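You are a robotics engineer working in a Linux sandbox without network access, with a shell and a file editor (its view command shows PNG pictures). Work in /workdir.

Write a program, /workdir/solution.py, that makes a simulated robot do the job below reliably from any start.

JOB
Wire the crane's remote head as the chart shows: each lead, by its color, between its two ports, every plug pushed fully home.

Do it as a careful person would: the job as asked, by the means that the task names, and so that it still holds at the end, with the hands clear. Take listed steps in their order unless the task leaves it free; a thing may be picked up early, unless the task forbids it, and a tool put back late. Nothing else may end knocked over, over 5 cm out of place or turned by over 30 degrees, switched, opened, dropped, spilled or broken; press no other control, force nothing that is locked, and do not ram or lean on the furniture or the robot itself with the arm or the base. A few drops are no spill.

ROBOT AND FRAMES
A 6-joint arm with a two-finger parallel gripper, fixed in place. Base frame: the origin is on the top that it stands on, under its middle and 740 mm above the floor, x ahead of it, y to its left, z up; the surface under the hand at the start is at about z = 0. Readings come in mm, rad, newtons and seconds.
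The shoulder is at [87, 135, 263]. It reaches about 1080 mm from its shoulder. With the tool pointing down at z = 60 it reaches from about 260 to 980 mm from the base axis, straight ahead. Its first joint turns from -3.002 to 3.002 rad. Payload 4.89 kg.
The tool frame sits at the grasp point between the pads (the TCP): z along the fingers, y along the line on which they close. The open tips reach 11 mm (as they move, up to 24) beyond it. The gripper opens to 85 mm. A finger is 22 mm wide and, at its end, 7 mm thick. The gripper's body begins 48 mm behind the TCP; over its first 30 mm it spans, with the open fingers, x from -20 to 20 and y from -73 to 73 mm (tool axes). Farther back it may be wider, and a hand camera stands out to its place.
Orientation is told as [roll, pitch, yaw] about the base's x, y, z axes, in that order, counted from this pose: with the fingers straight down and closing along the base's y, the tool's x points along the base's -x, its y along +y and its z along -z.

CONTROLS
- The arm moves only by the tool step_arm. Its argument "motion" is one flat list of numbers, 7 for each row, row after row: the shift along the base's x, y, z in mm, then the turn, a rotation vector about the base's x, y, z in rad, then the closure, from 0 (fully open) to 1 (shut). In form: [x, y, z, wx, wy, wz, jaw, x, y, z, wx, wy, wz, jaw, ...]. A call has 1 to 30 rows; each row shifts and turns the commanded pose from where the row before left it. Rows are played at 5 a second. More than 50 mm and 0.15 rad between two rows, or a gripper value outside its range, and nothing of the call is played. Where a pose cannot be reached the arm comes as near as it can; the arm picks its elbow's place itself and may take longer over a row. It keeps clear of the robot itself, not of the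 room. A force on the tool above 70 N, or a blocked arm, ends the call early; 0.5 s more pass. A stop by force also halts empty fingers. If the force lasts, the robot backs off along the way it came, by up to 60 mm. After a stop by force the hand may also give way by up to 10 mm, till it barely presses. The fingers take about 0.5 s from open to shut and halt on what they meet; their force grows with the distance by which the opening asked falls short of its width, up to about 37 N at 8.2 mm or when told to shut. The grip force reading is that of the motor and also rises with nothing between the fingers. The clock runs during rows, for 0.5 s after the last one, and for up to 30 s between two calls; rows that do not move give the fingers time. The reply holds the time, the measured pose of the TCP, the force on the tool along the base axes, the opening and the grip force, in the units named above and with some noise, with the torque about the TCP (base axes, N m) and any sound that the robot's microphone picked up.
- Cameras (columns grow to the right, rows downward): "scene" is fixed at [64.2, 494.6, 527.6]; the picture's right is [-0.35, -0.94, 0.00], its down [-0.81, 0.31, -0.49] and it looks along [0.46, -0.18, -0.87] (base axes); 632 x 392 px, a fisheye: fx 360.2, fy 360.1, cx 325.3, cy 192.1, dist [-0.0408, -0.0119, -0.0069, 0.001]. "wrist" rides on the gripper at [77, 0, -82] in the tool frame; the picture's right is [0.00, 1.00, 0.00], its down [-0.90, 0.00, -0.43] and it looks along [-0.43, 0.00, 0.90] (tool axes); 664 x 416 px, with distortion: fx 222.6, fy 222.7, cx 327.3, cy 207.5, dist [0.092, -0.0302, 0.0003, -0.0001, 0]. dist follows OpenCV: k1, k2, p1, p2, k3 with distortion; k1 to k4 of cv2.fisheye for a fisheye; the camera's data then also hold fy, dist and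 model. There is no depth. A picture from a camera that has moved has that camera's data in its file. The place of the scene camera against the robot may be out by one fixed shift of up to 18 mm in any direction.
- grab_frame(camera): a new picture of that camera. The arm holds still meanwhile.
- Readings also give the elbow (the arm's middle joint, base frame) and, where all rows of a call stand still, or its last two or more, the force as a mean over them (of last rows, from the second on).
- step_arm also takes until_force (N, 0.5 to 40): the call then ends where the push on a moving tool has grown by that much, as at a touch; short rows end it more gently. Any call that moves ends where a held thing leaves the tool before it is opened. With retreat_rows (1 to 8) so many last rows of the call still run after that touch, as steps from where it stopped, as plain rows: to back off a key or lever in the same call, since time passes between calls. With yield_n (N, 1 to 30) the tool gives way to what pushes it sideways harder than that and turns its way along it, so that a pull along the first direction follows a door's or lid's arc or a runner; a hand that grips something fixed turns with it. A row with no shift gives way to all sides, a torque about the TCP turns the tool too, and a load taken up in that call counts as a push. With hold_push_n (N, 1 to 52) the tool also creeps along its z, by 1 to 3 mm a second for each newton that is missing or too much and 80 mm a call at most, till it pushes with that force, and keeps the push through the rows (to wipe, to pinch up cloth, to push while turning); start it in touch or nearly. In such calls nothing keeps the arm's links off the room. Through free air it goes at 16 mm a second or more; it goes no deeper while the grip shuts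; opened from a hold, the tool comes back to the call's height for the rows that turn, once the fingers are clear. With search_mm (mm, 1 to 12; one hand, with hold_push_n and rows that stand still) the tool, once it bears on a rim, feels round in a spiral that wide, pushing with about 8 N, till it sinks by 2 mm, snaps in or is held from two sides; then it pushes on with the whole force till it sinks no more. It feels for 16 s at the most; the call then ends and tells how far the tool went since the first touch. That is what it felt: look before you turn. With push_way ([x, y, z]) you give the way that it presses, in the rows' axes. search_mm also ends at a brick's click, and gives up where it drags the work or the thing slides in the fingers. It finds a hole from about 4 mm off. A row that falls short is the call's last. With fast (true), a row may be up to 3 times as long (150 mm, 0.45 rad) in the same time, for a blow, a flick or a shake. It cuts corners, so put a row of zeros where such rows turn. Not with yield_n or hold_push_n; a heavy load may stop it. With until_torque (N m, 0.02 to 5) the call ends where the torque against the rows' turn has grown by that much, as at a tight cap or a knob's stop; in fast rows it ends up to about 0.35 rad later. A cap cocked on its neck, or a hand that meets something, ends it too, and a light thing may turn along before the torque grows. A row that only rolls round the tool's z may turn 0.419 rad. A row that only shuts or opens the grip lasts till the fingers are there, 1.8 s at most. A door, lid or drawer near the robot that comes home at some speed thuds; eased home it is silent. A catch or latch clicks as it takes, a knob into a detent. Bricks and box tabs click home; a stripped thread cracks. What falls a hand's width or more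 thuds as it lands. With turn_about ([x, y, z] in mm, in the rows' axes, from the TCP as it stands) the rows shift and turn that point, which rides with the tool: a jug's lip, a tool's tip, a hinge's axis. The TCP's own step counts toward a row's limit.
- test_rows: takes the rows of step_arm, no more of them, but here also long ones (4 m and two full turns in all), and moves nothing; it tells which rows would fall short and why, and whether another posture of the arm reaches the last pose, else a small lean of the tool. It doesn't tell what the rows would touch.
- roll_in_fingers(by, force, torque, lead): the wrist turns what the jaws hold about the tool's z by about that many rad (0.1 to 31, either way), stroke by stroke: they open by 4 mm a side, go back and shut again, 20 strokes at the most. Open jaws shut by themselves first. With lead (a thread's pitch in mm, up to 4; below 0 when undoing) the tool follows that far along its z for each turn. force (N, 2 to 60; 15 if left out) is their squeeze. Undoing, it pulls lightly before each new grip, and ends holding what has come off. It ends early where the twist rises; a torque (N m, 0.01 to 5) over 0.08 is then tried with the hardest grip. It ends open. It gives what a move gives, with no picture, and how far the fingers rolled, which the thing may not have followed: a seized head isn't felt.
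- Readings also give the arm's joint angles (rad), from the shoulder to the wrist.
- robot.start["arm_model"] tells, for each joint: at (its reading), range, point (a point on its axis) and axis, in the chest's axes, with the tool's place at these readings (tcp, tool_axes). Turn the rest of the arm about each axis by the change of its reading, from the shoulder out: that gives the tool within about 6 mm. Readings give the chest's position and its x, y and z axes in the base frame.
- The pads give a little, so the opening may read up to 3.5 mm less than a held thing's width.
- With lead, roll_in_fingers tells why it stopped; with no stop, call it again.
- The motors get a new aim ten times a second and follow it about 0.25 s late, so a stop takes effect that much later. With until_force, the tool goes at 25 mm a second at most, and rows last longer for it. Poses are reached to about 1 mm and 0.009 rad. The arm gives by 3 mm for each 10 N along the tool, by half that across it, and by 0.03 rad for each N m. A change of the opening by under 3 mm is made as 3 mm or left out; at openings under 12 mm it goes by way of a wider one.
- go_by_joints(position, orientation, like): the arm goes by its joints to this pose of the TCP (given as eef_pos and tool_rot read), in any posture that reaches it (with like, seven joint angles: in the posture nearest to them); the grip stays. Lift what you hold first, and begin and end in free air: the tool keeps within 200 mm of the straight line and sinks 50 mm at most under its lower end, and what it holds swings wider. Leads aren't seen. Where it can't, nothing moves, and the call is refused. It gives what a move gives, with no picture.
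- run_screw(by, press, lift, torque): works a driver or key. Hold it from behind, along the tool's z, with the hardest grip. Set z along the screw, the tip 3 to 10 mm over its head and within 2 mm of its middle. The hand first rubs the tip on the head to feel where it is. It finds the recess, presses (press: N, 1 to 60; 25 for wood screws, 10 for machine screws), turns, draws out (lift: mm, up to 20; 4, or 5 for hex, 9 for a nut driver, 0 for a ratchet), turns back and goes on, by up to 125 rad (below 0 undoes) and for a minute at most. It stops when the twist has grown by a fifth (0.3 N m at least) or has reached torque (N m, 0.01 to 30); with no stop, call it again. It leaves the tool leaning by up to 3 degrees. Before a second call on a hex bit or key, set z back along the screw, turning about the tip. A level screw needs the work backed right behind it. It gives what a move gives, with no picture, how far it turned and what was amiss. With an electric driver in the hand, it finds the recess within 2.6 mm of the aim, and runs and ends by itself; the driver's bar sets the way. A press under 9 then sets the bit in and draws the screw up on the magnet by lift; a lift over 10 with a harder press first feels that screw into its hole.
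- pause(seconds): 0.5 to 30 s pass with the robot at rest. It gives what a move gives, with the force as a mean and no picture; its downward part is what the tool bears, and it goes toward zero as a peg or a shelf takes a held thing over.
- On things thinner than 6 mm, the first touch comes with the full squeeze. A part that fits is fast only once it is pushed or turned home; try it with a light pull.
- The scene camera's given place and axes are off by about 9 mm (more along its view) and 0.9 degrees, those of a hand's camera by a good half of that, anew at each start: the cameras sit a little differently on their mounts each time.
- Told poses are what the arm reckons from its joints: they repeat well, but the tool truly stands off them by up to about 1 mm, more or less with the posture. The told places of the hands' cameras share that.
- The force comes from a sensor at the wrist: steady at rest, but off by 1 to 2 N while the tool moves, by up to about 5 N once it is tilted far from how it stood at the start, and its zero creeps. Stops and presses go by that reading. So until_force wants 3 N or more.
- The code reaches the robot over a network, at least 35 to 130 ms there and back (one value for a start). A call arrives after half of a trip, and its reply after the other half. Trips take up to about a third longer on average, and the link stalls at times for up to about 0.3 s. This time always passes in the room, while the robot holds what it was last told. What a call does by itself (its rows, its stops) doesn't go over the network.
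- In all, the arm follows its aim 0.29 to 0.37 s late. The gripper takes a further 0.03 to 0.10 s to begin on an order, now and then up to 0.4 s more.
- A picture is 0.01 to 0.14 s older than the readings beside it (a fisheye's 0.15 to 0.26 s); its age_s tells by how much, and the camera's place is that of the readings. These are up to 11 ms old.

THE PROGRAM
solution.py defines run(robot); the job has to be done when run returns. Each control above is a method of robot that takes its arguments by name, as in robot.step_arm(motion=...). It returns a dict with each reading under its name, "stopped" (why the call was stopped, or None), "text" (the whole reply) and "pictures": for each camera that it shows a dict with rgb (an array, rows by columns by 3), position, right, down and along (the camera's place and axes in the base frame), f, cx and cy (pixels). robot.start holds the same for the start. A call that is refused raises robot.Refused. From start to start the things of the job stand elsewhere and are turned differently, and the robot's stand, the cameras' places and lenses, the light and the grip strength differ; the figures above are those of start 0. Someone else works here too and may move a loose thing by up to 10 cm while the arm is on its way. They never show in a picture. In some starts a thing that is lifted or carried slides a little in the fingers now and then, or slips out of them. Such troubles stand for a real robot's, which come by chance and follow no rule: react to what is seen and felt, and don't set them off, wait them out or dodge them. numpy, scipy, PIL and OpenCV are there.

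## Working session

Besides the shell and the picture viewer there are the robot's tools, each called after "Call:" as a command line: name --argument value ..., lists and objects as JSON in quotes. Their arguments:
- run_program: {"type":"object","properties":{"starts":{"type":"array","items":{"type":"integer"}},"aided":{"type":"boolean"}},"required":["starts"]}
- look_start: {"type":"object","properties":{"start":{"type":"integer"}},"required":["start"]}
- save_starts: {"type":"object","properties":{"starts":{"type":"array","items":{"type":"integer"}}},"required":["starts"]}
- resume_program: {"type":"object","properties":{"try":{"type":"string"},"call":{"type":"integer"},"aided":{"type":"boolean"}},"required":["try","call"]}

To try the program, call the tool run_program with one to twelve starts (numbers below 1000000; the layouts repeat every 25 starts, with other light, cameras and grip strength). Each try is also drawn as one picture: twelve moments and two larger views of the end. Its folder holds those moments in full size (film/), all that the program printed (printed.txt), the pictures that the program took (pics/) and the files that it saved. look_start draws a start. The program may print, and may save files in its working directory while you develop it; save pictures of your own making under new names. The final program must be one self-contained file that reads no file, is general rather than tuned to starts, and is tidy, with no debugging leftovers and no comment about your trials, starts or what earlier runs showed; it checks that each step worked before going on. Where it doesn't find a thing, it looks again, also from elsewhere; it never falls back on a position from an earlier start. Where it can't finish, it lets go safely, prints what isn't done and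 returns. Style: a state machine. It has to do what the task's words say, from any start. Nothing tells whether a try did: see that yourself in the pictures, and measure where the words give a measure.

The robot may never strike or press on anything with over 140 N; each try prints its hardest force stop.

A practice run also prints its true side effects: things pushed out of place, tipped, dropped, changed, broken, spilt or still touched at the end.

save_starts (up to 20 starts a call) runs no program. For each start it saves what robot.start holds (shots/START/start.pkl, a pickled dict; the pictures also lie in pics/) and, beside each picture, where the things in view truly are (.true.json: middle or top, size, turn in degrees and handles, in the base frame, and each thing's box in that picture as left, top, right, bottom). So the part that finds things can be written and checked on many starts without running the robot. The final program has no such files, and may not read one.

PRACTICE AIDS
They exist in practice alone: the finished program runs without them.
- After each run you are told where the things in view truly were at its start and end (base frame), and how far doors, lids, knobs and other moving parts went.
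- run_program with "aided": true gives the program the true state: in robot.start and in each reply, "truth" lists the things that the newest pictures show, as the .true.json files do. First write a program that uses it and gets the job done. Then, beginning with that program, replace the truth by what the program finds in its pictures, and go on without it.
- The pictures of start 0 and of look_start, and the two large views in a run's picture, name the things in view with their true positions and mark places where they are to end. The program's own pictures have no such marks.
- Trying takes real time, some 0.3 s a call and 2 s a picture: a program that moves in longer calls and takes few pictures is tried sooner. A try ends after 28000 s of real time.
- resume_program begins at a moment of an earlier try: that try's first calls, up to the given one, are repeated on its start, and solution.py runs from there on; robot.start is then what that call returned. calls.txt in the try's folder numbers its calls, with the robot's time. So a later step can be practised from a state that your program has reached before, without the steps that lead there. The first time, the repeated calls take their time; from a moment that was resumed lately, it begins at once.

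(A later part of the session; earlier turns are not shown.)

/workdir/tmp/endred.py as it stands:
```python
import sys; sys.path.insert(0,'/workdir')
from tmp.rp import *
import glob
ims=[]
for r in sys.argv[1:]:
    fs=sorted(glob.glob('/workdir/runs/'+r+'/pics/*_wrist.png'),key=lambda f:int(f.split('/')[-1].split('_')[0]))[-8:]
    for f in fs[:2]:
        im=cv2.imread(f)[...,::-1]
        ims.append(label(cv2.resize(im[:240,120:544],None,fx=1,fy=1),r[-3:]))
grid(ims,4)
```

Call:
run_program --starts '[626,632,633,634,636,638,639,640,641,642,643,644]'

```text
start 626: the program ran to its end; ended at 896 s after 535 calls; force stops 0; side effects: none; picture: runs/092_start626/film.png
truly, at the start (base frame, mm): red lead middle [246.0, -721.0, 3.0]; red plug middle [238.0, -606.0, 7.0], turned 17.0 degrees; red plug middle [188.0, -622.0, 7.0], turned 17.0 degrees; green lead middle [394.0, -791.0, 3.0]; green plug middle [392.0, -659.0, 7.0], turned 12.0 degrees; green plug middle [341.0, -670.0, 7.0], turned 12.0 degrees; blue lead middle [323.0, -379.0, 3.0]; blue plug middle [301.0, -508.0, 7.0], turned 159.0 degrees; blue plug middle [253.0, -490.0, 7.0], turned 159.0 degrees; white lead middle [335.0, -470.0, 10.0]; white plug middle [349.0, -583.0, 7.0], turned 169.0 degrees; white plug middle [298.0, -573.0, 7.0], turned 169.0 degrees; wiring chart middle [-119.0, -570.0, 183.0], turned 90.0 degrees
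truly, at the end (base frame, mm): red lead middle [250.0, -803.0, 22.0]; red plug middle [141.0, -750.0, 40.0], turned 90.0 degrees; red plug middle [141.0, -855.0, 40.0], turned 90.0 degrees; green lead middle [262.0, -613.0, 20.0]; green plug middle [139.0, -535.0, 40.0], turned 90.0 degrees; green plug middle [139.0, -690.0, 40.0], turned 90.0 degrees; blue lead middle [258.0, -559.0, 16.0]; blue plug middle [139.0, -630.0, 40.0], turned 90.0 degrees; blue plug middle [140.0, -475.0, 40.0], turned 90.0 degrees; white lead middle [245.0, -348.0, 26.0]; white plug middle [141.0, -415.0, 40.0], turned 90.0 degrees; white plug middle [141.0, -300.0, 40.0], turned 90.0 degrees
All eight plugs are home.

start 632: the program ran to its end; ended at 720 s after 473 calls; force stops 0; side effects: none; picture: runs/092_start632/film.png
truly, at the start (base frame, mm): red lead middle [328.0, -823.0, 4.0]; red plug middle [375.0, -717.0, 7.0], turned -15.0 degrees; red plug middle [327.0, -710.0, 7.0], turned -13.0 degrees; green lead middle [370.0, -813.0, 4.0]; green plug middle [472.0, -736.0, 7.0], turned -39.0 degrees; green plug middle [435.0, -694.0, 7.0], turned -36.0 degrees; blue lead middle [460.0, -382.0, 3.0]; blue plug middle [403.0, -501.0, 7.0], turned 142.0 degrees; blue plug middle [361.0, -469.0, 7.0], turned 142.0 degrees; white lead middle [296.0, -454.0, 3.0]; white plug middle [351.0, -555.0, 7.0], turned -165.0 degrees; white plug middle [301.0, -569.0, 7.0], turned -165.0 degrees
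truly, at the end (base frame, mm): red lead middle [349.0, -801.0, 20.0]; red plug middle [241.0, -750.0, 40.0], turned 90.0 degrees; red plug middle [241.0, -855.0, 40.0], turned 91.0 degrees; green lead middle [360.0, -620.0, 19.0]; green plug middle [239.0, -535.0, 40.0], turned 90.0 degrees; green plug middle [239.0, -690.0, 40.0], turned 90.0 degrees; blue lead middle [362.0, -551.0, 21.0]; blue plug middle [239.0, -630.0, 40.0], turned 90.0 degrees; blue plug middle [239.0, -475.0, 40.0], turned 90.0 degrees; white lead middle [348.0, -356.0, 22.0]; white plug middle [241.0, -415.0, 40.0], turned 90.0 degrees; white plug middle [241.0, -300.0, 40.0], turned 90.0 degrees
All eight plugs are home.

start 633: the program ran to its end; ended at 841 s after 519 calls; force stops 0; side effects: none; picture: runs/092_start633/film.png
truly, at the start (base frame, mm): red lead middle [385.0, -827.0, 3.0]; red plug middle [364.0, -714.0, 7.0], turned 23.0 degrees; red plug middle [317.0, -734.0, 7.0], turned 23.0 degrees; green lead middle [275.0, -685.0, 5.0]; green plug middle [340.0, -577.0, 7.0], turned -28.0 degrees; green plug middle [294.0, -553.0, 7.0], turned -28.0 degrees; blue lead middle [405.0, -417.0, 4.0]; blue plug middle [499.0, -508.0, 7.0], turned -145.0 degrees; blue plug middle [457.0, -538.0, 7.0], turned -146.0 degrees; white lead middle [356.0, -378.0, 4.0]; white plug middle [345.0, -492.0, 7.0], turned 163.0 degrees; white plug middle [296.0, -475.0, 7.0], turned 161.0 degrees
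truly, at the end (base frame, mm): red lead middle [350.0, -802.0, 22.0]; red plug middle [241.0, -750.0, 40.0], turned 90.0 degrees; red plug middle [241.0, -855.0, 40.0], turned 90.0 degrees; green lead middle [362.0, -608.0, 20.0]; green plug middle [239.0, -535.0, 40.0], turned 90.0 degrees; green plug middle [239.0, -690.0, 40.0], turned 90.0 degrees; blue lead middle [362.0, -550.0, 20.0]; blue plug middle [240.0, -630.0, 40.0], turned 90.0 degrees; blue plug middle [239.0, -475.0, 40.0], turned 90.0 degrees; white lead middle [348.0, -359.0, 20.0]; white plug middle [241.0, -415.0, 40.0], turned 90.0 degrees; white plug middle [242.0, -300.0, 40.0], turned 90.0 degrees
All eight plugs are home.

start 634: the program ran to its end; ended at 662 s after 466 calls; force stops 0; side effects: none; picture: runs/092_start634/film.png
truly, at the start (base frame, mm): red lead middle [259.0, -840.0, 12.0]; red plug middle [317.0, -756.0, 6.0], turned -37.0 degrees; red plug middle [276.0, -724.0, 6.0], turned -37.0 degrees; green lead middle [370.0, -769.0, 3.0]; green plug middle [462.0, -676.0, 7.0], turned -33.0 degrees; green plug middle [419.0, -647.0, 7.0], turned -33.0 degrees; blue lead middle [396.0, -440.0, 3.0]; blue plug middle [335.0, -504.0, 7.0], turned 170.0 degrees; blue plug middle [284.0, -495.0, 7.0], turned 170.0 degrees; white lead middle [359.0, -318.0, 3.0]; white plug middle [358.0, -433.0, 6.0], turned 166.0 degrees; white plug middle [308.0, -421.0, 6.0], turned 166.0 degrees
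truly, at the end (base frame, mm): red lead middle [346.0, -783.0, 27.0]; green lead middle [362.0, -616.0, 19.0]; green plug middle [240.0, -535.0, 40.0], turned 90.0 degrees; green plug middle [240.0, -690.0, 40.0], turned 90.0 degrees; blue lead middle [267.0, -590.0, 26.0]; blue plug middle [239.0, -630.0, 40.0], turned 90.0 degrees; blue plug middle [239.0, -475.0, 40.0], turned 90.0 degrees; white lead middle [349.0, -358.0, 21.0]; white plug middle [241.0, -415.0, 40.0], turned 90.0 degrees; white plug middle [242.0, -300.0, 40.0], turned 90.0 degrees
All eight plugs are home.

start 636: the program ran to its end; ended at 773 s after 524 calls; force stops 0; side effects: none; picture: runs/092_start636/film.png
truly, at the start (base frame, mm): red lead middle [325.0, -862.0, 4.0]; red plug middle [331.0, -747.0, 7.0], turned 9.0 degrees; red plug middle [281.0, -756.0, 7.0], turned 8.0 degrees; green lead middle [327.0, -760.0, 3.0]; green plug middle [365.0, -634.0, 7.0], turned -5.0 degrees; green plug middle [313.0, -629.0, 7.0], turned -5.0 degrees; blue lead middle [385.0, -283.0, 3.0]; blue plug middle [431.0, -406.0, 7.0], turned -171.0 degrees; blue plug middle [380.0, -414.0, 7.0], turned -171.0 degrees; white lead middle [381.0, -473.0, 3.0]; white plug middle [441.0, -573.0, 7.0], turned 174.0 degrees; white plug middle [390.0, -568.0, 7.0], turned 174.0 degrees; wiring chart middle [-19.0, -570.0, 183.0], turned 90.0 degrees
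truly, at the end (base frame, mm): red lead middle [350.0, -802.0, 22.0]; red plug middle [241.0, -750.0, 40.0], turned 90.0 degrees; red plug middle [241.0, -855.0, 40.0], turned 90.0 degrees; green lead middle [361.0, -618.0, 19.0]; green plug middle [239.0, -535.0, 40.0], turned 90.0 degrees; green plug middle [239.0, -690.0, 40.0], turned 90.0 degrees; blue lead middle [362.0, -551.0, 25.0]; blue plug middle [239.0, -475.0, 40.0], turned -90.0 degrees; blue plug middle [240.0, -630.0, 40.0], turned -90.0 degrees; white lead middle [342.0, -333.0, 22.0]; white plug middle [241.0, -415.0, 40.0], turned 90.0 degrees; white plug middle [242.0, -300.0, 40.0], turned 90.0 degrees
All eight plugs are home.

start 638: the program ran to its end; ended at 736 s after 469 calls; force stops 0; side effects: none; picture: runs/092_start638/film.png
truly, at the start (base frame, mm): red lead middle [330.0, -723.0, 3.0]; red plug middle [362.0, -613.0, 7.0], turned -3.0 degrees; red plug middle [310.0, -610.0, 7.0], turned -3.0 degrees; green lead middle [520.0, -769.0, 3.0]; green plug middle [493.0, -640.0, 7.0], turned 23.0 degrees; green plug middle [445.0, -661.0, 7.0], turned 23.0 degrees; blue lead middle [393.0, -356.0, 4.0]; blue plug middle [362.0, -477.0, 7.0], turned 150.0 degrees; blue plug middle [323.0, -471.0, 7.0], turned 160.0 degrees; white lead middle [434.0, -450.0, 5.0]; white plug middle [468.0, -565.0, 7.0], turned -175.0 degrees; white plug middle [416.0, -557.0, 7.0], turned -173.0 degrees; wiring chart middle [-19.0, -570.0, 183.0], turned 90.0 degrees
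truly, at the end (base frame, mm): red lead middle [350.0, -803.0, 22.0]; red plug middle [241.0, -750.0, 40.0], turned 90.0 degrees; red plug middle [241.0, -855.0, 40.0], turned 90.0 degrees; green lead middle [362.0, -613.0, 21.0]; green plug middle [239.0, -535.0, 40.0], turned 90.0 degrees; green plug middle [239.0, -690.0, 40.0], turned 90.0 degrees; blue lead middle [362.0, -552.0, 20.0]; blue plug middle [239.0, -630.0, 40.0], turned 90.0 degrees; blue plug middle [239.0, -475.0, 40.0], turned 90.0 degrees; white lead middle [349.0, -358.0, 20.0]; white plug middle [242.0, -415.0, 40.0], turned 90.0 degrees; white plug middle [241.0, -300.0, 40.0], turned 90.0 degrees
All eight plugs are home.

start 639: the program ran to its end; ended at 728 s after 491 calls; force stops 0; side effects: none; picture: runs/092_start639/film.png
truly, at the start (base frame, mm): red lead middle [393.0, -731.0, 3.0]; red plug middle [358.0, -622.0, 7.0], turned 31.0 degrees; red plug middle [313.0, -648.0, 7.0], turned 30.0 degrees; green lead middle [394.0, -804.0, 5.0]; green plug middle [481.0, -706.0, 7.0], turned -29.0 degrees; green plug middle [437.0, -679.0, 7.0], turned -32.0 degrees; blue lead middle [426.0, -487.0, 3.0]; blue plug middle [453.0, -616.0, 7.0], turned -180.0 degrees; blue plug middle [401.0, -616.0, 7.0], turned -180.0 degrees; white lead middle [347.0, -322.0, 3.0]; white plug middle [327.0, -435.0, 7.0], turned 157.0 degrees; white plug middle [279.0, -415.0, 7.0], turned 157.0 degrees; wiring chart middle [-19.0, -570.0, 183.0], turned 90.0 degrees
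truly, at the end (base frame, mm): red lead middle [350.0, -803.0, 22.0]; red plug middle [241.0, -750.0, 40.0], turned 90.0 degrees; red plug middle [241.0, -855.0, 40.0], turned 90.0 degrees; green lead middle [362.0, -614.0, 21.0]; green plug middle [239.0, -535.0, 40.0], turned 90.0 degrees; green plug middle [239.0, -690.0, 40.0], turned 90.0 degrees; blue lead middle [362.0, -552.0, 20.0]; blue plug middle [239.0, -630.0, 40.0], turned 90.0 degrees; blue plug middle [239.0, -475.0, 40.0], turned 90.0 degrees; white lead middle [349.0, -357.0, 22.0]; white plug middle [241.0, -415.0, 40.0], turned 90.0 degrees; white plug middle [241.0, -300.0, 40.0], turned 90.0 degrees
All eight plugs are home.

start 640: the program ran to its end; ended at 1175 s after 762 calls; force stops 0; side effects: none; picture: runs/092_start640/film.png
truly, at the start (base frame, mm): red lead middle [302.0, -864.0, 3.0]; red plug middle [378.0, -778.0, 6.0], turned -28.0 degrees; red plug middle [333.0, -753.0, 6.0], turned -28.0 degrees; green lead middle [433.0, -835.0, 3.0]; green plug middle [455.0, -705.0, 7.0], turned 2.0 degrees; green plug middle [403.0, -707.0, 7.0], turned 2.0 degrees; blue lead middle [282.0, -381.0, 4.0]; blue plug middle [352.0, -483.0, 7.0], turned -146.0 degrees; blue plug middle [309.0, -512.0, 7.0], turned -146.0 degrees; white lead middle [304.0, -495.0, 3.0]; white plug middle [335.0, -606.0, 6.0], turned -178.0 degrees; white plug middle [283.0, -607.0, 6.0], turned -178.0 degrees
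truly, at the end (base frame, mm): red lead middle [349.0, -802.0, 21.0]; red plug middle [240.0, -750.0, 40.0], turned 90.0 degrees; red plug middle [241.0, -855.0, 39.0], turned 90.0 degrees; green lead middle [357.0, -630.0, 21.0]; green plug middle [238.0, -534.0, 40.0], turned 90.0 degrees; green plug middle [239.0, -690.0, 40.0], turned 90.0 degrees; blue lead middle [325.0, -583.0, 20.0]; blue plug middle [238.0, -474.0, 40.0], turned 90.0 degrees; blue plug middle [239.0, -629.0, 40.0], turned 90.0 degrees; white lead middle [347.0, -354.0, 21.0]; white plug middle [240.0, -415.0, 40.0], turned 90.0 degrees; white plug middle [240.0, -299.0, 40.0], turned 90.0 degrees
All eight plugs are home.

start 641: the program ran to its end; ended at 665 s after 467 calls; force stops 0; side effects: none; picture: runs/092_start641/film.png
truly, at the start (base frame, mm): red lead middle [281.0, -851.0, 3.0]; red plug middle [298.0, -737.0, 7.0], turned 4.0 degrees; red plug middle [246.0, -741.0, 7.0], turned 4.0 degrees; green lead middle [295.0, -686.0, 3.0]; green plug middle [293.0, -590.0, 7.0], turned -24.0 degrees; green plug middle [245.0, -569.0, 7.0], turned -24.0 degrees; blue lead middle [422.0, -366.0, 3.0]; blue plug middle [411.0, -497.0, 7.0], turned 164.0 degrees; blue plug middle [361.0, -483.0, 7.0], turned 164.0 degrees; white lead middle [284.0, -395.0, 3.0]; white plug middle [310.0, -507.0, 7.0], turned 180.0 degrees; white plug middle [258.0, -506.0, 7.0], turned 180.0 degrees; wiring chart middle [-64.0, -584.0, 183.0], turned 91.0 degrees
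truly, at the end (base frame, mm): red lead middle [300.0, -802.0, 22.0]; red plug middle [191.0, -750.0, 40.0], turned 90.0 degrees; red plug middle [191.0, -855.0, 40.0], turned 90.0 degrees; green lead middle [303.0, -585.0, 20.0]; green plug middle [190.0, -535.0, 40.0], turned 90.0 degrees; green plug middle [189.0, -690.0, 40.0], turned 90.0 degrees; blue lead middle [312.0, -552.0, 21.0]; blue plug middle [189.0, -630.0, 40.0], turned 90.0 degrees; blue plug middle [189.0, -475.0, 40.0], turned 90.0 degrees; white lead middle [299.0, -358.0, 22.0]; white plug middle [191.0, -415.0, 40.0], turned 90.0 degrees; white plug middle [192.0, -300.0, 40.0], turned 90.0 degrees
All eight plugs are home.

start 642: the program ran to its end; ended at 904 s after 559 calls; force stops 0; side effects: none; picture: runs/092_start642/film.png
truly, at the start (base frame, mm): red lead middle [288.0, -849.0, 3.0]; red plug middle [344.0, -749.0, 7.0], turned -18.0 degrees; red plug middle [294.0, -733.0, 7.0], turned -18.0 degrees; green lead middle [429.0, -826.0, 3.0]; green plug middle [464.0, -699.0, 7.0], turned -4.0 degrees; green plug middle [412.0, -695.0, 7.0], turned -4.0 degrees; blue lead middle [414.0, -367.0, 3.0]; blue plug middle [494.0, -471.0, 7.0], turned -154.0 degrees; blue plug middle [447.0, -493.0, 7.0], turned -153.0 degrees; white lead middle [400.0, -463.0, 4.0]; white plug middle [412.0, -577.0, 7.0], turned 172.0 degrees; white plug middle [360.0, -570.0, 7.0], turned 172.0 degrees; wiring chart middle [-19.0, -570.0, 183.0], turned 90.0 degrees
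truly, at the end (base frame, mm): red lead middle [349.0, -801.0, 22.0]; red plug middle [241.0, -750.0, 40.0], turned 90.0 degrees; red plug middle [241.0, -855.0, 40.0], turned 90.0 degrees; green lead middle [361.0, -614.0, 20.0]; green plug middle [239.0, -535.0, 40.0], turned 90.0 degrees; green plug middle [239.0, -690.0, 40.0], turned 90.0 degrees; blue lead middle [358.0, -548.0, 24.0]; blue plug middle [239.0, -630.0, 40.0], turned -90.0 degrees; blue plug middle [239.0, -475.0, 40.0], turned 90.0 degrees; white lead middle [348.0, -357.0, 21.0]; white plug middle [241.0, -415.0, 40.0], turned 90.0 degrees; white plug middle [241.0, -300.0, 40.0], turned 90.0 degrees
All eight plugs are home.

start 643: the program ran to its end; ended at 730 s after 489 calls; force stops 0; side effects: none; picture: runs/092_start643/film.png
truly, at the start (base frame, mm): red lead middle [787.0, -411.0, 3.0]; red plug middle [708.0, -327.0, 7.0], turned 56.0 degrees; red plug middle [679.0, -370.0, 7.0], turned 56.0 degrees; green lead middle [846.0, -283.0, 3.0]; green plug middle [784.0, -167.0, 7.0], turned 39.0 degrees; green plug middle [744.0, -200.0, 7.0], turned 39.0 degrees; blue lead middle [668.0, 53.0, 3.0]; blue plug middle [722.0, -67.0, 7.0], turned -167.0 degrees; blue plug middle [672.0, -79.0, 7.0], turned -167.0 degrees; white lead middle [508.0, -57.0, 3.0]; white plug middle [616.0, -96.0, 7.0], turned -123.0 degrees; white plug middle [588.0, -140.0, 7.0], turned -123.0 degrees
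truly, at the end (base frame, mm): red lead middle [745.0, -321.0, 22.0]; red plug middle [630.0, -360.0, 40.0], turned 135.0 degrees; red plug middle [704.0, -434.0, 40.0], turned 136.0 degrees; green lead middle [620.0, -179.0, 20.0]; green plug middle [477.0, -209.0, 40.0], turned 135.0 degrees; green plug middle [587.0, -319.0, 40.0], turned 135.0 degrees; blue lead middle [576.0, -134.0, 21.0]; blue plug middle [544.0, -276.0, 40.0], turned 135.0 degrees; blue plug middle [435.0, -167.0, 40.0], turned 135.0 degrees; white lead middle [429.0, -6.0, 21.0]; white plug middle [394.0, -123.0, 40.0], turned 135.0 degrees; white plug middle [312.0, -41.0, 40.0], turned 135.0 degrees
All eight plugs are home.

start 644: the program ran to its end; ended at 888 s after 577 calls; force stops 0; side effects: none; picture: runs/092_start644/film.png
truly, at the start (base frame, mm): red lead middle [291.0, -826.0, 3.0]; red plug middle [342.0, -723.0, 6.0], turned -14.0 degrees; red plug middle [291.0, -710.0, 6.0], turned -14.0 degrees; green lead middle [464.0, -822.0, 3.0]; green plug middle [479.0, -691.0, 7.0], turned 5.0 degrees; green plug middle [427.0, -696.0, 7.0], turned 5.0 degrees; blue lead middle [325.0, -346.0, 3.0]; blue plug middle [403.0, -444.0, 7.0], turned -143.0 degrees; blue plug middle [362.0, -476.0, 7.0], turned -143.0 degrees; white lead middle [372.0, -498.0, 7.0]; white plug middle [339.0, -599.0, 6.0], turned 147.0 degrees; white plug middle [296.0, -571.0, 6.0], turned 147.0 degrees
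truly, at the end (base frame, mm): red lead middle [350.0, -802.0, 22.0]; green lead middle [362.0, -614.0, 20.0]; green plug middle [239.0, -535.0, 40.0], turned 90.0 degrees; green plug middle [239.0, -690.0, 40.0], turned 90.0 degrees; blue lead middle [360.0, -539.0, 25.0]; blue plug middle [239.0, -475.0, 40.0], turned -90.0 degrees; blue plug middle [239.0, -630.0, 40.0], turned -90.0 degrees; white lead middle [343.0, -359.0, 20.0]; white plug middle [241.0, -415.0, 40.0], turned 90.0 degrees; white plug middle [241.0, -300.0, 40.0], turned 90.0 degrees
All eight plugs are home.
```

```bash
cd /workdir && python tmp/endred.py 092_start634 092_start644 && python - <<'E'
import cv2,numpy as np
a=cv2.imread('tmp/g.png'); b=cv2.imread('runs/092_start634/film.png')[600:]; c=cv2.imread('runs/092_start640/film.png')[600:]
W=max(a.shape[1],b.shape[1]); cv2.imwrite('tmp/g.png',np.vstack([np.pad(i,((0,0),(0,W-i.shape[1]),(0,0))) for i in (a,b,c)]))
E
```

```text
(no output)
```

View /workdir/tmp/g.png

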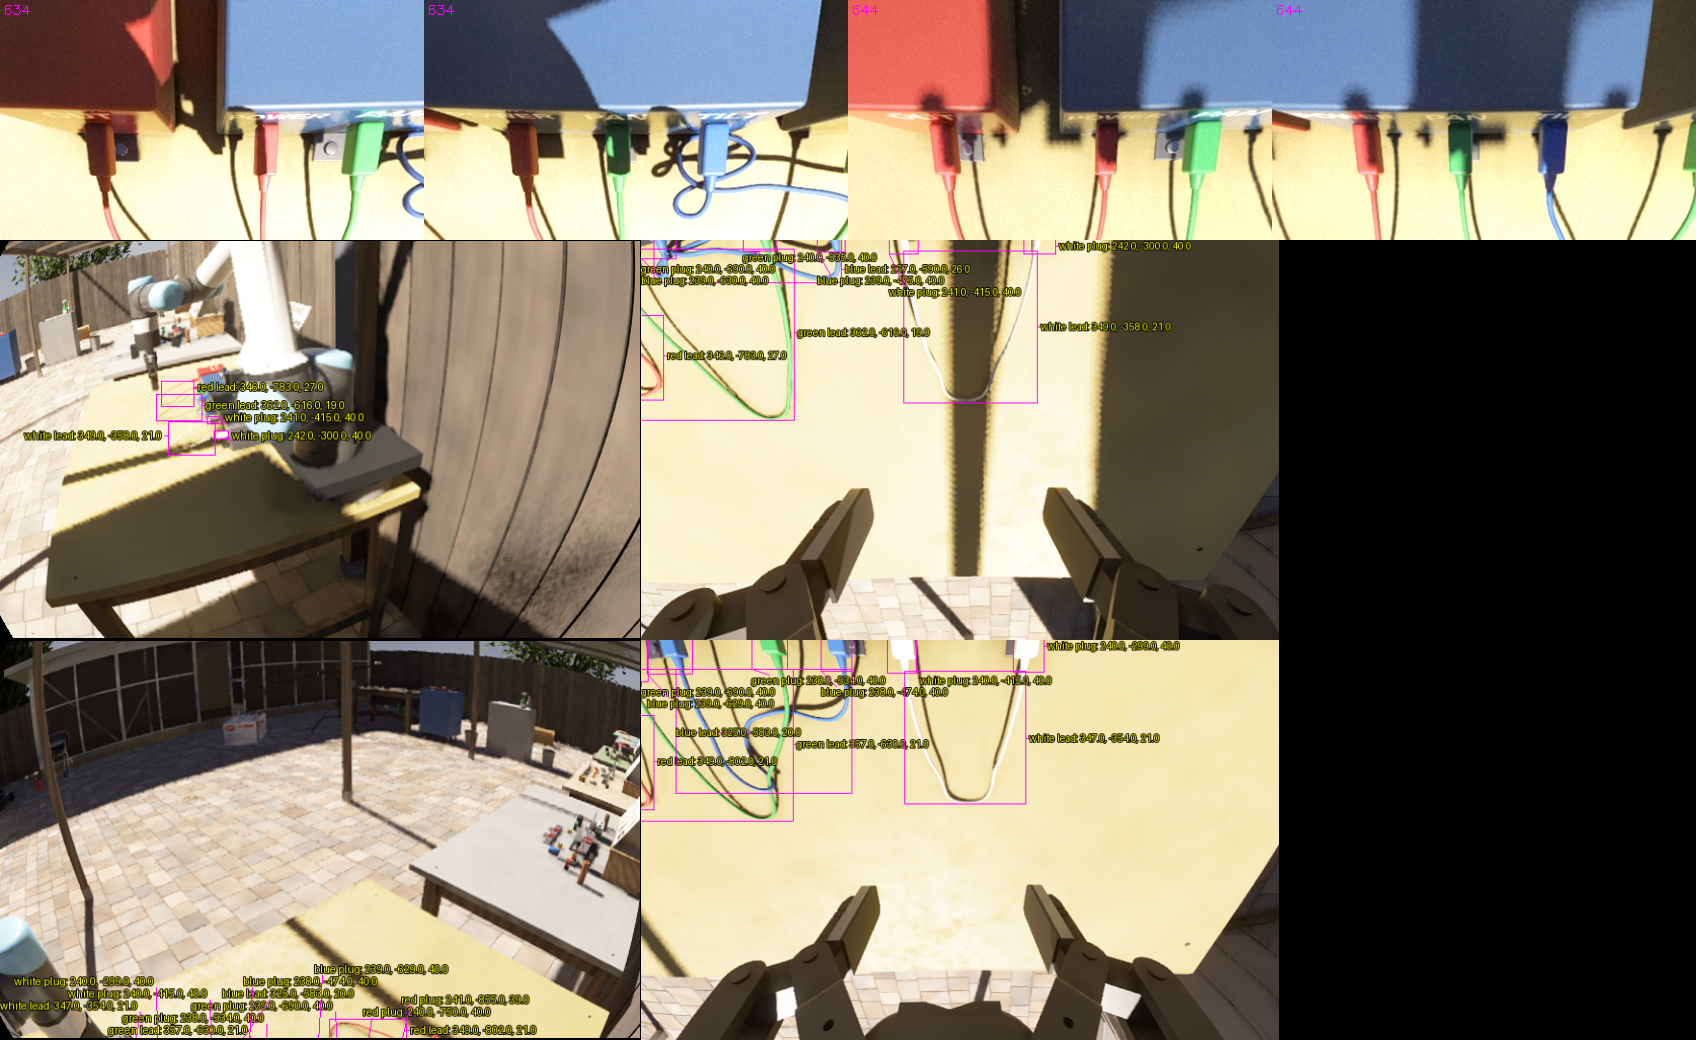

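```bash
cd /workdir && sed -n '/    def is_hooked/,/    def drawn_out/p' dev/p7_job.py; grep -n -i -E "start [0-9]|trial|run [0-9]|debug|TODO|open\(|pickle|truth" solution.py; python -m pyflakes solution.py 2>&1 | head
```

```text
    def is_hooked(self, inner, outer):
        """Whether a lead runs round another one so that only a lift by its outer plug draws it free."""
        u, v, _ = self.rig.local(np.mean([plug.centre - 65 * heading(plug.yaw) for plug in (inner, outer)], 0))
        on_top = dict.fromkeys((inner, outer))
        for along, out in LEAD_VIEWS:
            survey = self.survey_over(u + along, v + out, 165)
            on_top.update({plug: starts_on_top(plug, survey) for plug in on_top if on_top[plug] is None})
            if None not in on_top.values():
                break
        return bool(on_top[outer] and not on_top[inner])

    def first_end(self, plugs):
        """The plug by which to take a lead, and whether the lead is hooked round another one."""
        hooked = len(plugs) == 2 and self.is_hooked(*plugs)
        return plugs[-1 if hooked != (plugs[0].colour in self.snagged) else 0], hooked

    def aim_for_port(self, plug, hooked):
        """Picks the port that keeps the lead's bend, and whether the lead must first be lifted clear."""
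        colour, mates = plug.colour, self.mates(plug)
        apart = mates[0].centre - plug.centre if mates else np.zeros(3)
        left = plug.axes[:, 1] if np.linalg.norm(apart) < 130 else heading(self.rig.angle)
        self.plug, self.port = plug, self.open_ports(colour)[-1 if apart @ left > 0 else 0]
        hemmed_in = any(in_loop(self.rig, port.colour, end.centre) for port in self.seated for end in [plug] + mates)
        self.overhead = not self.anchors(colour) and (
            hooked or hemmed_in or not mates or among(mates[0], self.awkward) or colour in self.snagged)
        return State.INSPECT

    # ---- taking a plug

    def loop_side(self):
        """To which side along the row the lead must bend from its seated plug; 0 if it has none."""
        return sum(np.sign(self.open_ports(port.colour)[0].u - port.u)
                   for port in self.seated if port.colour == self.plug.colour)

    def swing(self):
        """The turn that points the plug at its port and leaves the lead as a plain loop."""
        bias = self.loop_side() * np.radians(60)
        return wrap(self.rig.inward - self.plug.yaw + bias) - bias

    def grasps(self):
        if self.port:
            return list(plugging_grasps(self.plug, self.swing(), seated_plug(self.rig, self.port).centre))
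        return list(moving_grasps(self.plug))

    def way_to_port(self, grasp, gap=0.0):
        if not self.port:
            return []
        hold = grasp.hold(grasp.place, turned(*grasp.angles))
        return [self.holding_pose(hold, 70, CARRY_HEIGHT), self.holding_pose(hold, gap)]

    def has_room(self, grasp):
        """Whether hand and arm keep clear of the devices, at the plug and at its port."""
        return (clearance(self.rig, grasp.place, grasp.angles, grasp.opening, self.seated) > 2.5
                and all(clearance(self.rig, *pose, grasp.plug.section[0]) > -1 for pose in self.way_to_port(grasp)))

    def best_grasp(self, options, most_fouling):
        """The best grasp that the arm can make and follow up, or None."""
        options = sorted(((grasp, drawback + 120 * self.misses[grasp.kind]) for grasp, drawback in options),
                         key=lambda option: option[1])
        barred = []
        while True:
            cost, best = np.inf, None
            for grasp, drawback in options:
                if (drawback < cost and tuple(grasp.angles) not in barred and self.has_room(grasp)
                        and (fouling := grasp.fouling(self.close_ups)) < most_fouling
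                        and drawback + max(0, fouling - 60) < cost):
                    cost, best = drawback + max(0, fouling - 60), grasp
            if not best or self.arm.reaches((best.place + 55 * UP, best.angles), (best.place, best.angles),
                                            *self.way_to_port(best, -PUSH_DEPTH)):
                return best
            barred.append(tuple(best.angles))

    def inspect(self):
        """Looks at the plug from three sides and plans the grasp."""
        plug, options = self.plug, self.grasps()
        self.survey_round(plug.centre, options[0][0].yaw if options else self.arm.yaw_near(plug.yaw, plug.centre))
        found = plug_at(plug.colour, plug.centre, self.close_ups)
        found = found and posed(found, self.close_ups)
        if not found or found.match < LEAST_MATCH + 0.05:
            self.mistaken.append(plug)
            self.awkward = [other for other in self.awkward if not among(other, [plug])]
            return State.CHOOSE
        self.seen, self.plug = found, found.flat() if found.on_side else found
        self.chosen = self.best_grasp(self.grasps(), PLUGGING_FOULING if self.port else MOVING_FOULING)
        if self.chosen:
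            return State.GRASP
        self.awkward.append(plug)
        return State.CHOOSE if self.port or self.overhead else State.FIND_CABLE

    def find_cable(self):
        """Plans to take the lead by its cable, near a plug that can't be taken; it looks from a new side each time."""
        plug = self.plug
        u, v, _ = self.rig.local(plug.centre)
        point = self.rig.point(u, max(v, 70), 0)
        turn = self.tries["cable", plug.colour] * np.pi / 2
        self.tries["cable", plug.colour] += 1
        self.survey_round(point, self.arm.yaw_near(self.rig.inward + turn, point))
        stretches = [stretch for stretch in find_stretches(plug.colour, self.close_ups, self.rig, point)
                     if stretch.centre[2] < 15
                     or all(np.linalg.norm(stretch.centre - anchor) > 150 for anchor in self.anchors(plug.colour))]
        self.chosen = self.best_grasp(cable_grasps(stretches, plug), CABLE_FOULING)
        if self.chosen:
            self.plug = self.chosen.plug
            return State.GRASP
        self.tries[plug.colour] += 1
        return State.SURVEY

    def look_again(self):
        """Corrects the grasp by a picture from just over the plug; False if the plug isn't as it was."""
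        grasp, survey = self.chosen, Survey(self.arm.look(), self.rig)
        if survey.loses(self.seen) > 0.4:
            return True
        seen, reverse = (refine(replace(self.seen, yaw=self.seen.yaw + half), [survey], (2, 2, 0, 0.05, 0))
                         for half in (0, np.pi))
        if seen.match < max(LEAST_MATCH, reverse.match - 0.03) or np.linalg.norm(seen.centre - self.seen.centre) > 5:
            self.tries["doubts"] += 1
            return self.tries["doubts"] % 3 == 0
        if not seen.on_side:
            self.plug = refine(grasp.plug, self.close_ups + [survey], (2, 2, 0, 0.05, 0))
            self.chosen = replace(grasp, plug=self.plug, yaw=grasp.yaw + wrap(self.plug.yaw - grasp.plug.yaw))
        return True

    def grasp(self):
        arm, grasp = self.arm, self.chosen
        by_cable = isinstance(self.plug, Stretch)
        arm.closure = 1 - grasp.opening / FULL_OPENING
        self.tries[self.plug.colour] += 1
        self.misses[grasp.kind] += 1
        if not (self.travel(grasp.place + 60 * UP, grasp.angles)
                and arm.move(grasp.place + 25 * UP, step=15, until_force=6) and (by_cable or self.look_again())):
            return self.back_off()
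        grasp = self.chosen
        arm.move(grasp.place + 14 * UP, grasp.angles)
        if not arm.move(grasp.place, step=3, until_force=6):
            arm.shift(1.5 * UP)
        arm.set_opening(0)
        self.held = grasp.hold(arm.place, arm.axes)
        if arm.opening < 3 and not by_cable:
            return self.back_off()
        width, height = self.plug.section
        if self.overhead and not self.port and arm.opening > height - 2:
            return State.PARK
        if width > height and height - 1 < arm.opening < (width + height) / 2:
            return State.TIP
        if self.port and arm.place[2] < grasp.place[2] + 4 and self.holds():
            return State.CARRY
        return State.PUT_DOWN

    def back_off(self):
        """Leaves a grasp that came to nothing; a lead that is missed time and again is taken at another place."""
        colour = self.plug.colour
        self.tries["missed", colour] += 1
        if self.tries["missed", colour] % 3 == 0:
            self.snagged ^= {colour}
        return self.let_go()

    def holds(self):
        """Whether the fingers hold the plug as it must go in; a round nose goes in at any roll."""
        width = self.plug.section[0]
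        return width - 1.5 < self.arm.opening < width + (6.5 if self.plug.colour == "red" else 1.5)

    def held_centre(self):
        return self.arm.place + self.arm.axes @ self.held.offset

    # ---- laying down

    def resting_place(self, spot, angles):
        """Where the hand sets what it holds on the table at a spot."""
        axes, width = turned(*angles), self.arm.opening
        place = spot - axes @ self.held.offset
        by_fingers = finger_drop(axes, width + 8) + finger_reach(width) * axes[2, 2]
        by_plug = self.plug.section[1] / 2 - (axes @ self.held.offset)[2]
        return np.r_[place[:2], max(by_fingers, by_plug) + 1]

    def strain(self, place, angles):
        """What speaks against a pose: that it is hard to reach, or tight."""
        room = clearance(self.rig, place, angles, self.chosen.opening, self.seated)
        return 20 * overreach(place, angles) + 40 * max(0, 12 - room)

    def clear_spot(self, angles):
        """A place near the held plug with room for the fingers and the hand, and in no lead's way."""
        rig, colour, start = self.rig, self.plug.colour, self.held_centre() * [1, 1, 0]
        by_cable = isinstance(self.plug, Stretch)
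        axes = turned(angles[0] + self.plug.yaw - self.held.yaw)
        area = np.stack(np.meshgrid(np.arange(-18, 31, 3), np.arange(-30, 31, 3), [3]), -1).reshape(-1, 3) @ axes.T
        mates = [] if by_cable else self.mates(self.plug)
        loops = {port.colour for port in self.seated} - {colour}
        homeward = 0.5 * self.tries["laid", colour] * bool(self.anchors(colour) and not by_cable)
        home = rig.point(self.open_ports(colour)[0].u, 150)
        tethers = [(anchor, max(150, np.linalg.norm(start - anchor)) if by_cable else 250)
                   for anchor in self.anchors(colour)]

        def drawback(spot):
            (u, v, _), place = rig.local(spot), self.resting_place(spot, angles)
            return (3 * covered(spot + area, self.surveys + self.close_ups).sum()
                    + abs(np.linalg.norm(spot - start) - 90 * by_cable)
                    - 0.4 * (spot - start) @ axes[:, 0] * (not by_cable)
                    + 10 * max(0, (150 if by_cable else 90) - v) + 2 * max(0, v - 260) + 5 * max(0, abs(u + 110) - 330)
                    + self.strain(place, angles) + homeward * np.linalg.norm(spot - home)
                    + sum(50 * max(0, np.linalg.norm(spot - anchor) - slack) for anchor, slack in tethers)
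                    + sum(400 * (np.prod((np.array([start, spot]) - mate.centre) @ mate.axes[:, 1]) < 0)
                          + 10 * max(0, 45 - np.linalg.norm(spot - mate.centre)) for mate in mates)
                    + sum(300 * in_loop(rig, loop, spot - 20 * self.outward) for loop in loops))

        return min((start + distance * heading(turn) for distance in (30, 45, 60, 80, 100, 125, 150, 180, 220)
                    for turn in np.arange(20) * np.pi / 10), key=drawback)

    def laying_angles(self, yaw, roll):
        """The hand's angles for laying the plug down, turned toward yaw as far as the wrist allows."""
        middle = self.arm.free_yaw(self.arm.place)
        return np.clip(yaw, middle - WRIST_RANGE, middle + WRIST_RANGE), self.held.lean, roll

    def lay(self, spot, angles, height):
        """Carries what the fingers hold at a height over the table, and sets it on a spot.

        A cable is drawn slowly and lightly, as it may be held close to its seated plug.
        """
        arm, colour = self.arm, self.plug.colour
        step, pull = (1.5, LIGHT_PULL) if isinstance(self.plug, Stretch) and self.anchors(colour) else (10, MOST_PULL)
        self.tries["laid", colour] += 1
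        arm.closure = 1.0
        arm.shift(max(0, height + 25 - arm.place[2]) * UP + 3 * self.outward, step=6)
        start = arm.aim
        if not self.travel(self.resting_place(spot, angles) + height * UP, angles, step=step, until_force=pull):
            back = start - arm.aim
            arm.shift(back * SLACK / max(np.linalg.norm(back), SLACK))
        arm.move(self.resting_place(self.held_centre(), arm.angles), step=4, until_force=6)

    def put_down(self):
        """Lays what the fingers hold on a clear spot; the plug of a begun lead is turned toward its port."""
        arm, by_cable = self.arm, isinstance(self.plug, Stretch)
        if not self.port:
            self.misses[self.chosen.kind] -= 1
        if arm.opening > 3 or by_cable:
            yaw = arm.angles[0]
            if self.anchors(self.plug.colour) and not by_cable:
                yaw += np.clip(self.held.yaw + self.swing() - yaw, -0.8, 0.8)
            angles = self.laying_angles(yaw, self.held.roll)
            self.lay(self.clear_spot(angles), angles, 18 if arm.place[2] < 45 else 55)
        return self.let_go()

    def put_back(self):
        """Lays a plug where it was taken from, as its lead has slack for that."""
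        if self.arm.opening > 3:
            self.lay(self.plug.centre, (self.held.yaw, self.held.lean, self.held.roll), 40)
        return self.let_go()

    def drawn_out(self, angles, bend):
422:        trial = Rig(values[:3], values[3])
423:        return np.concatenate([view.project(trial.point([port.u for port, _ in seen], 0, PORT_HEIGHT))
649:            trial = moved(values)
650:            resting = [(trial.centre[2] - level) / free[2], trial.pitch / free[4]] if free[2] else [0, 0]
651:            return np.concatenate([np.subtract(*patch.compare(trial)) * patch.unhidden for patch in patches]
684:    trials = [replace(guess, yaw=yaw + half, on_side=on_side, centre=np.r_[point[:2], BODIES[colour][1 - on_side] / 2])
686:    return max((refine(trial, surveys, (4, 4, 0, 0.15, 0)) for trial in trials), key=lambda plug: plug.match)
python3.13: No module named pyflakes
```

```bash
cd /workdir && cmp solution.py old/sol_092.py && wc -l solution.py && python tmp/unused.py
```

```text
1836 solution.py
```

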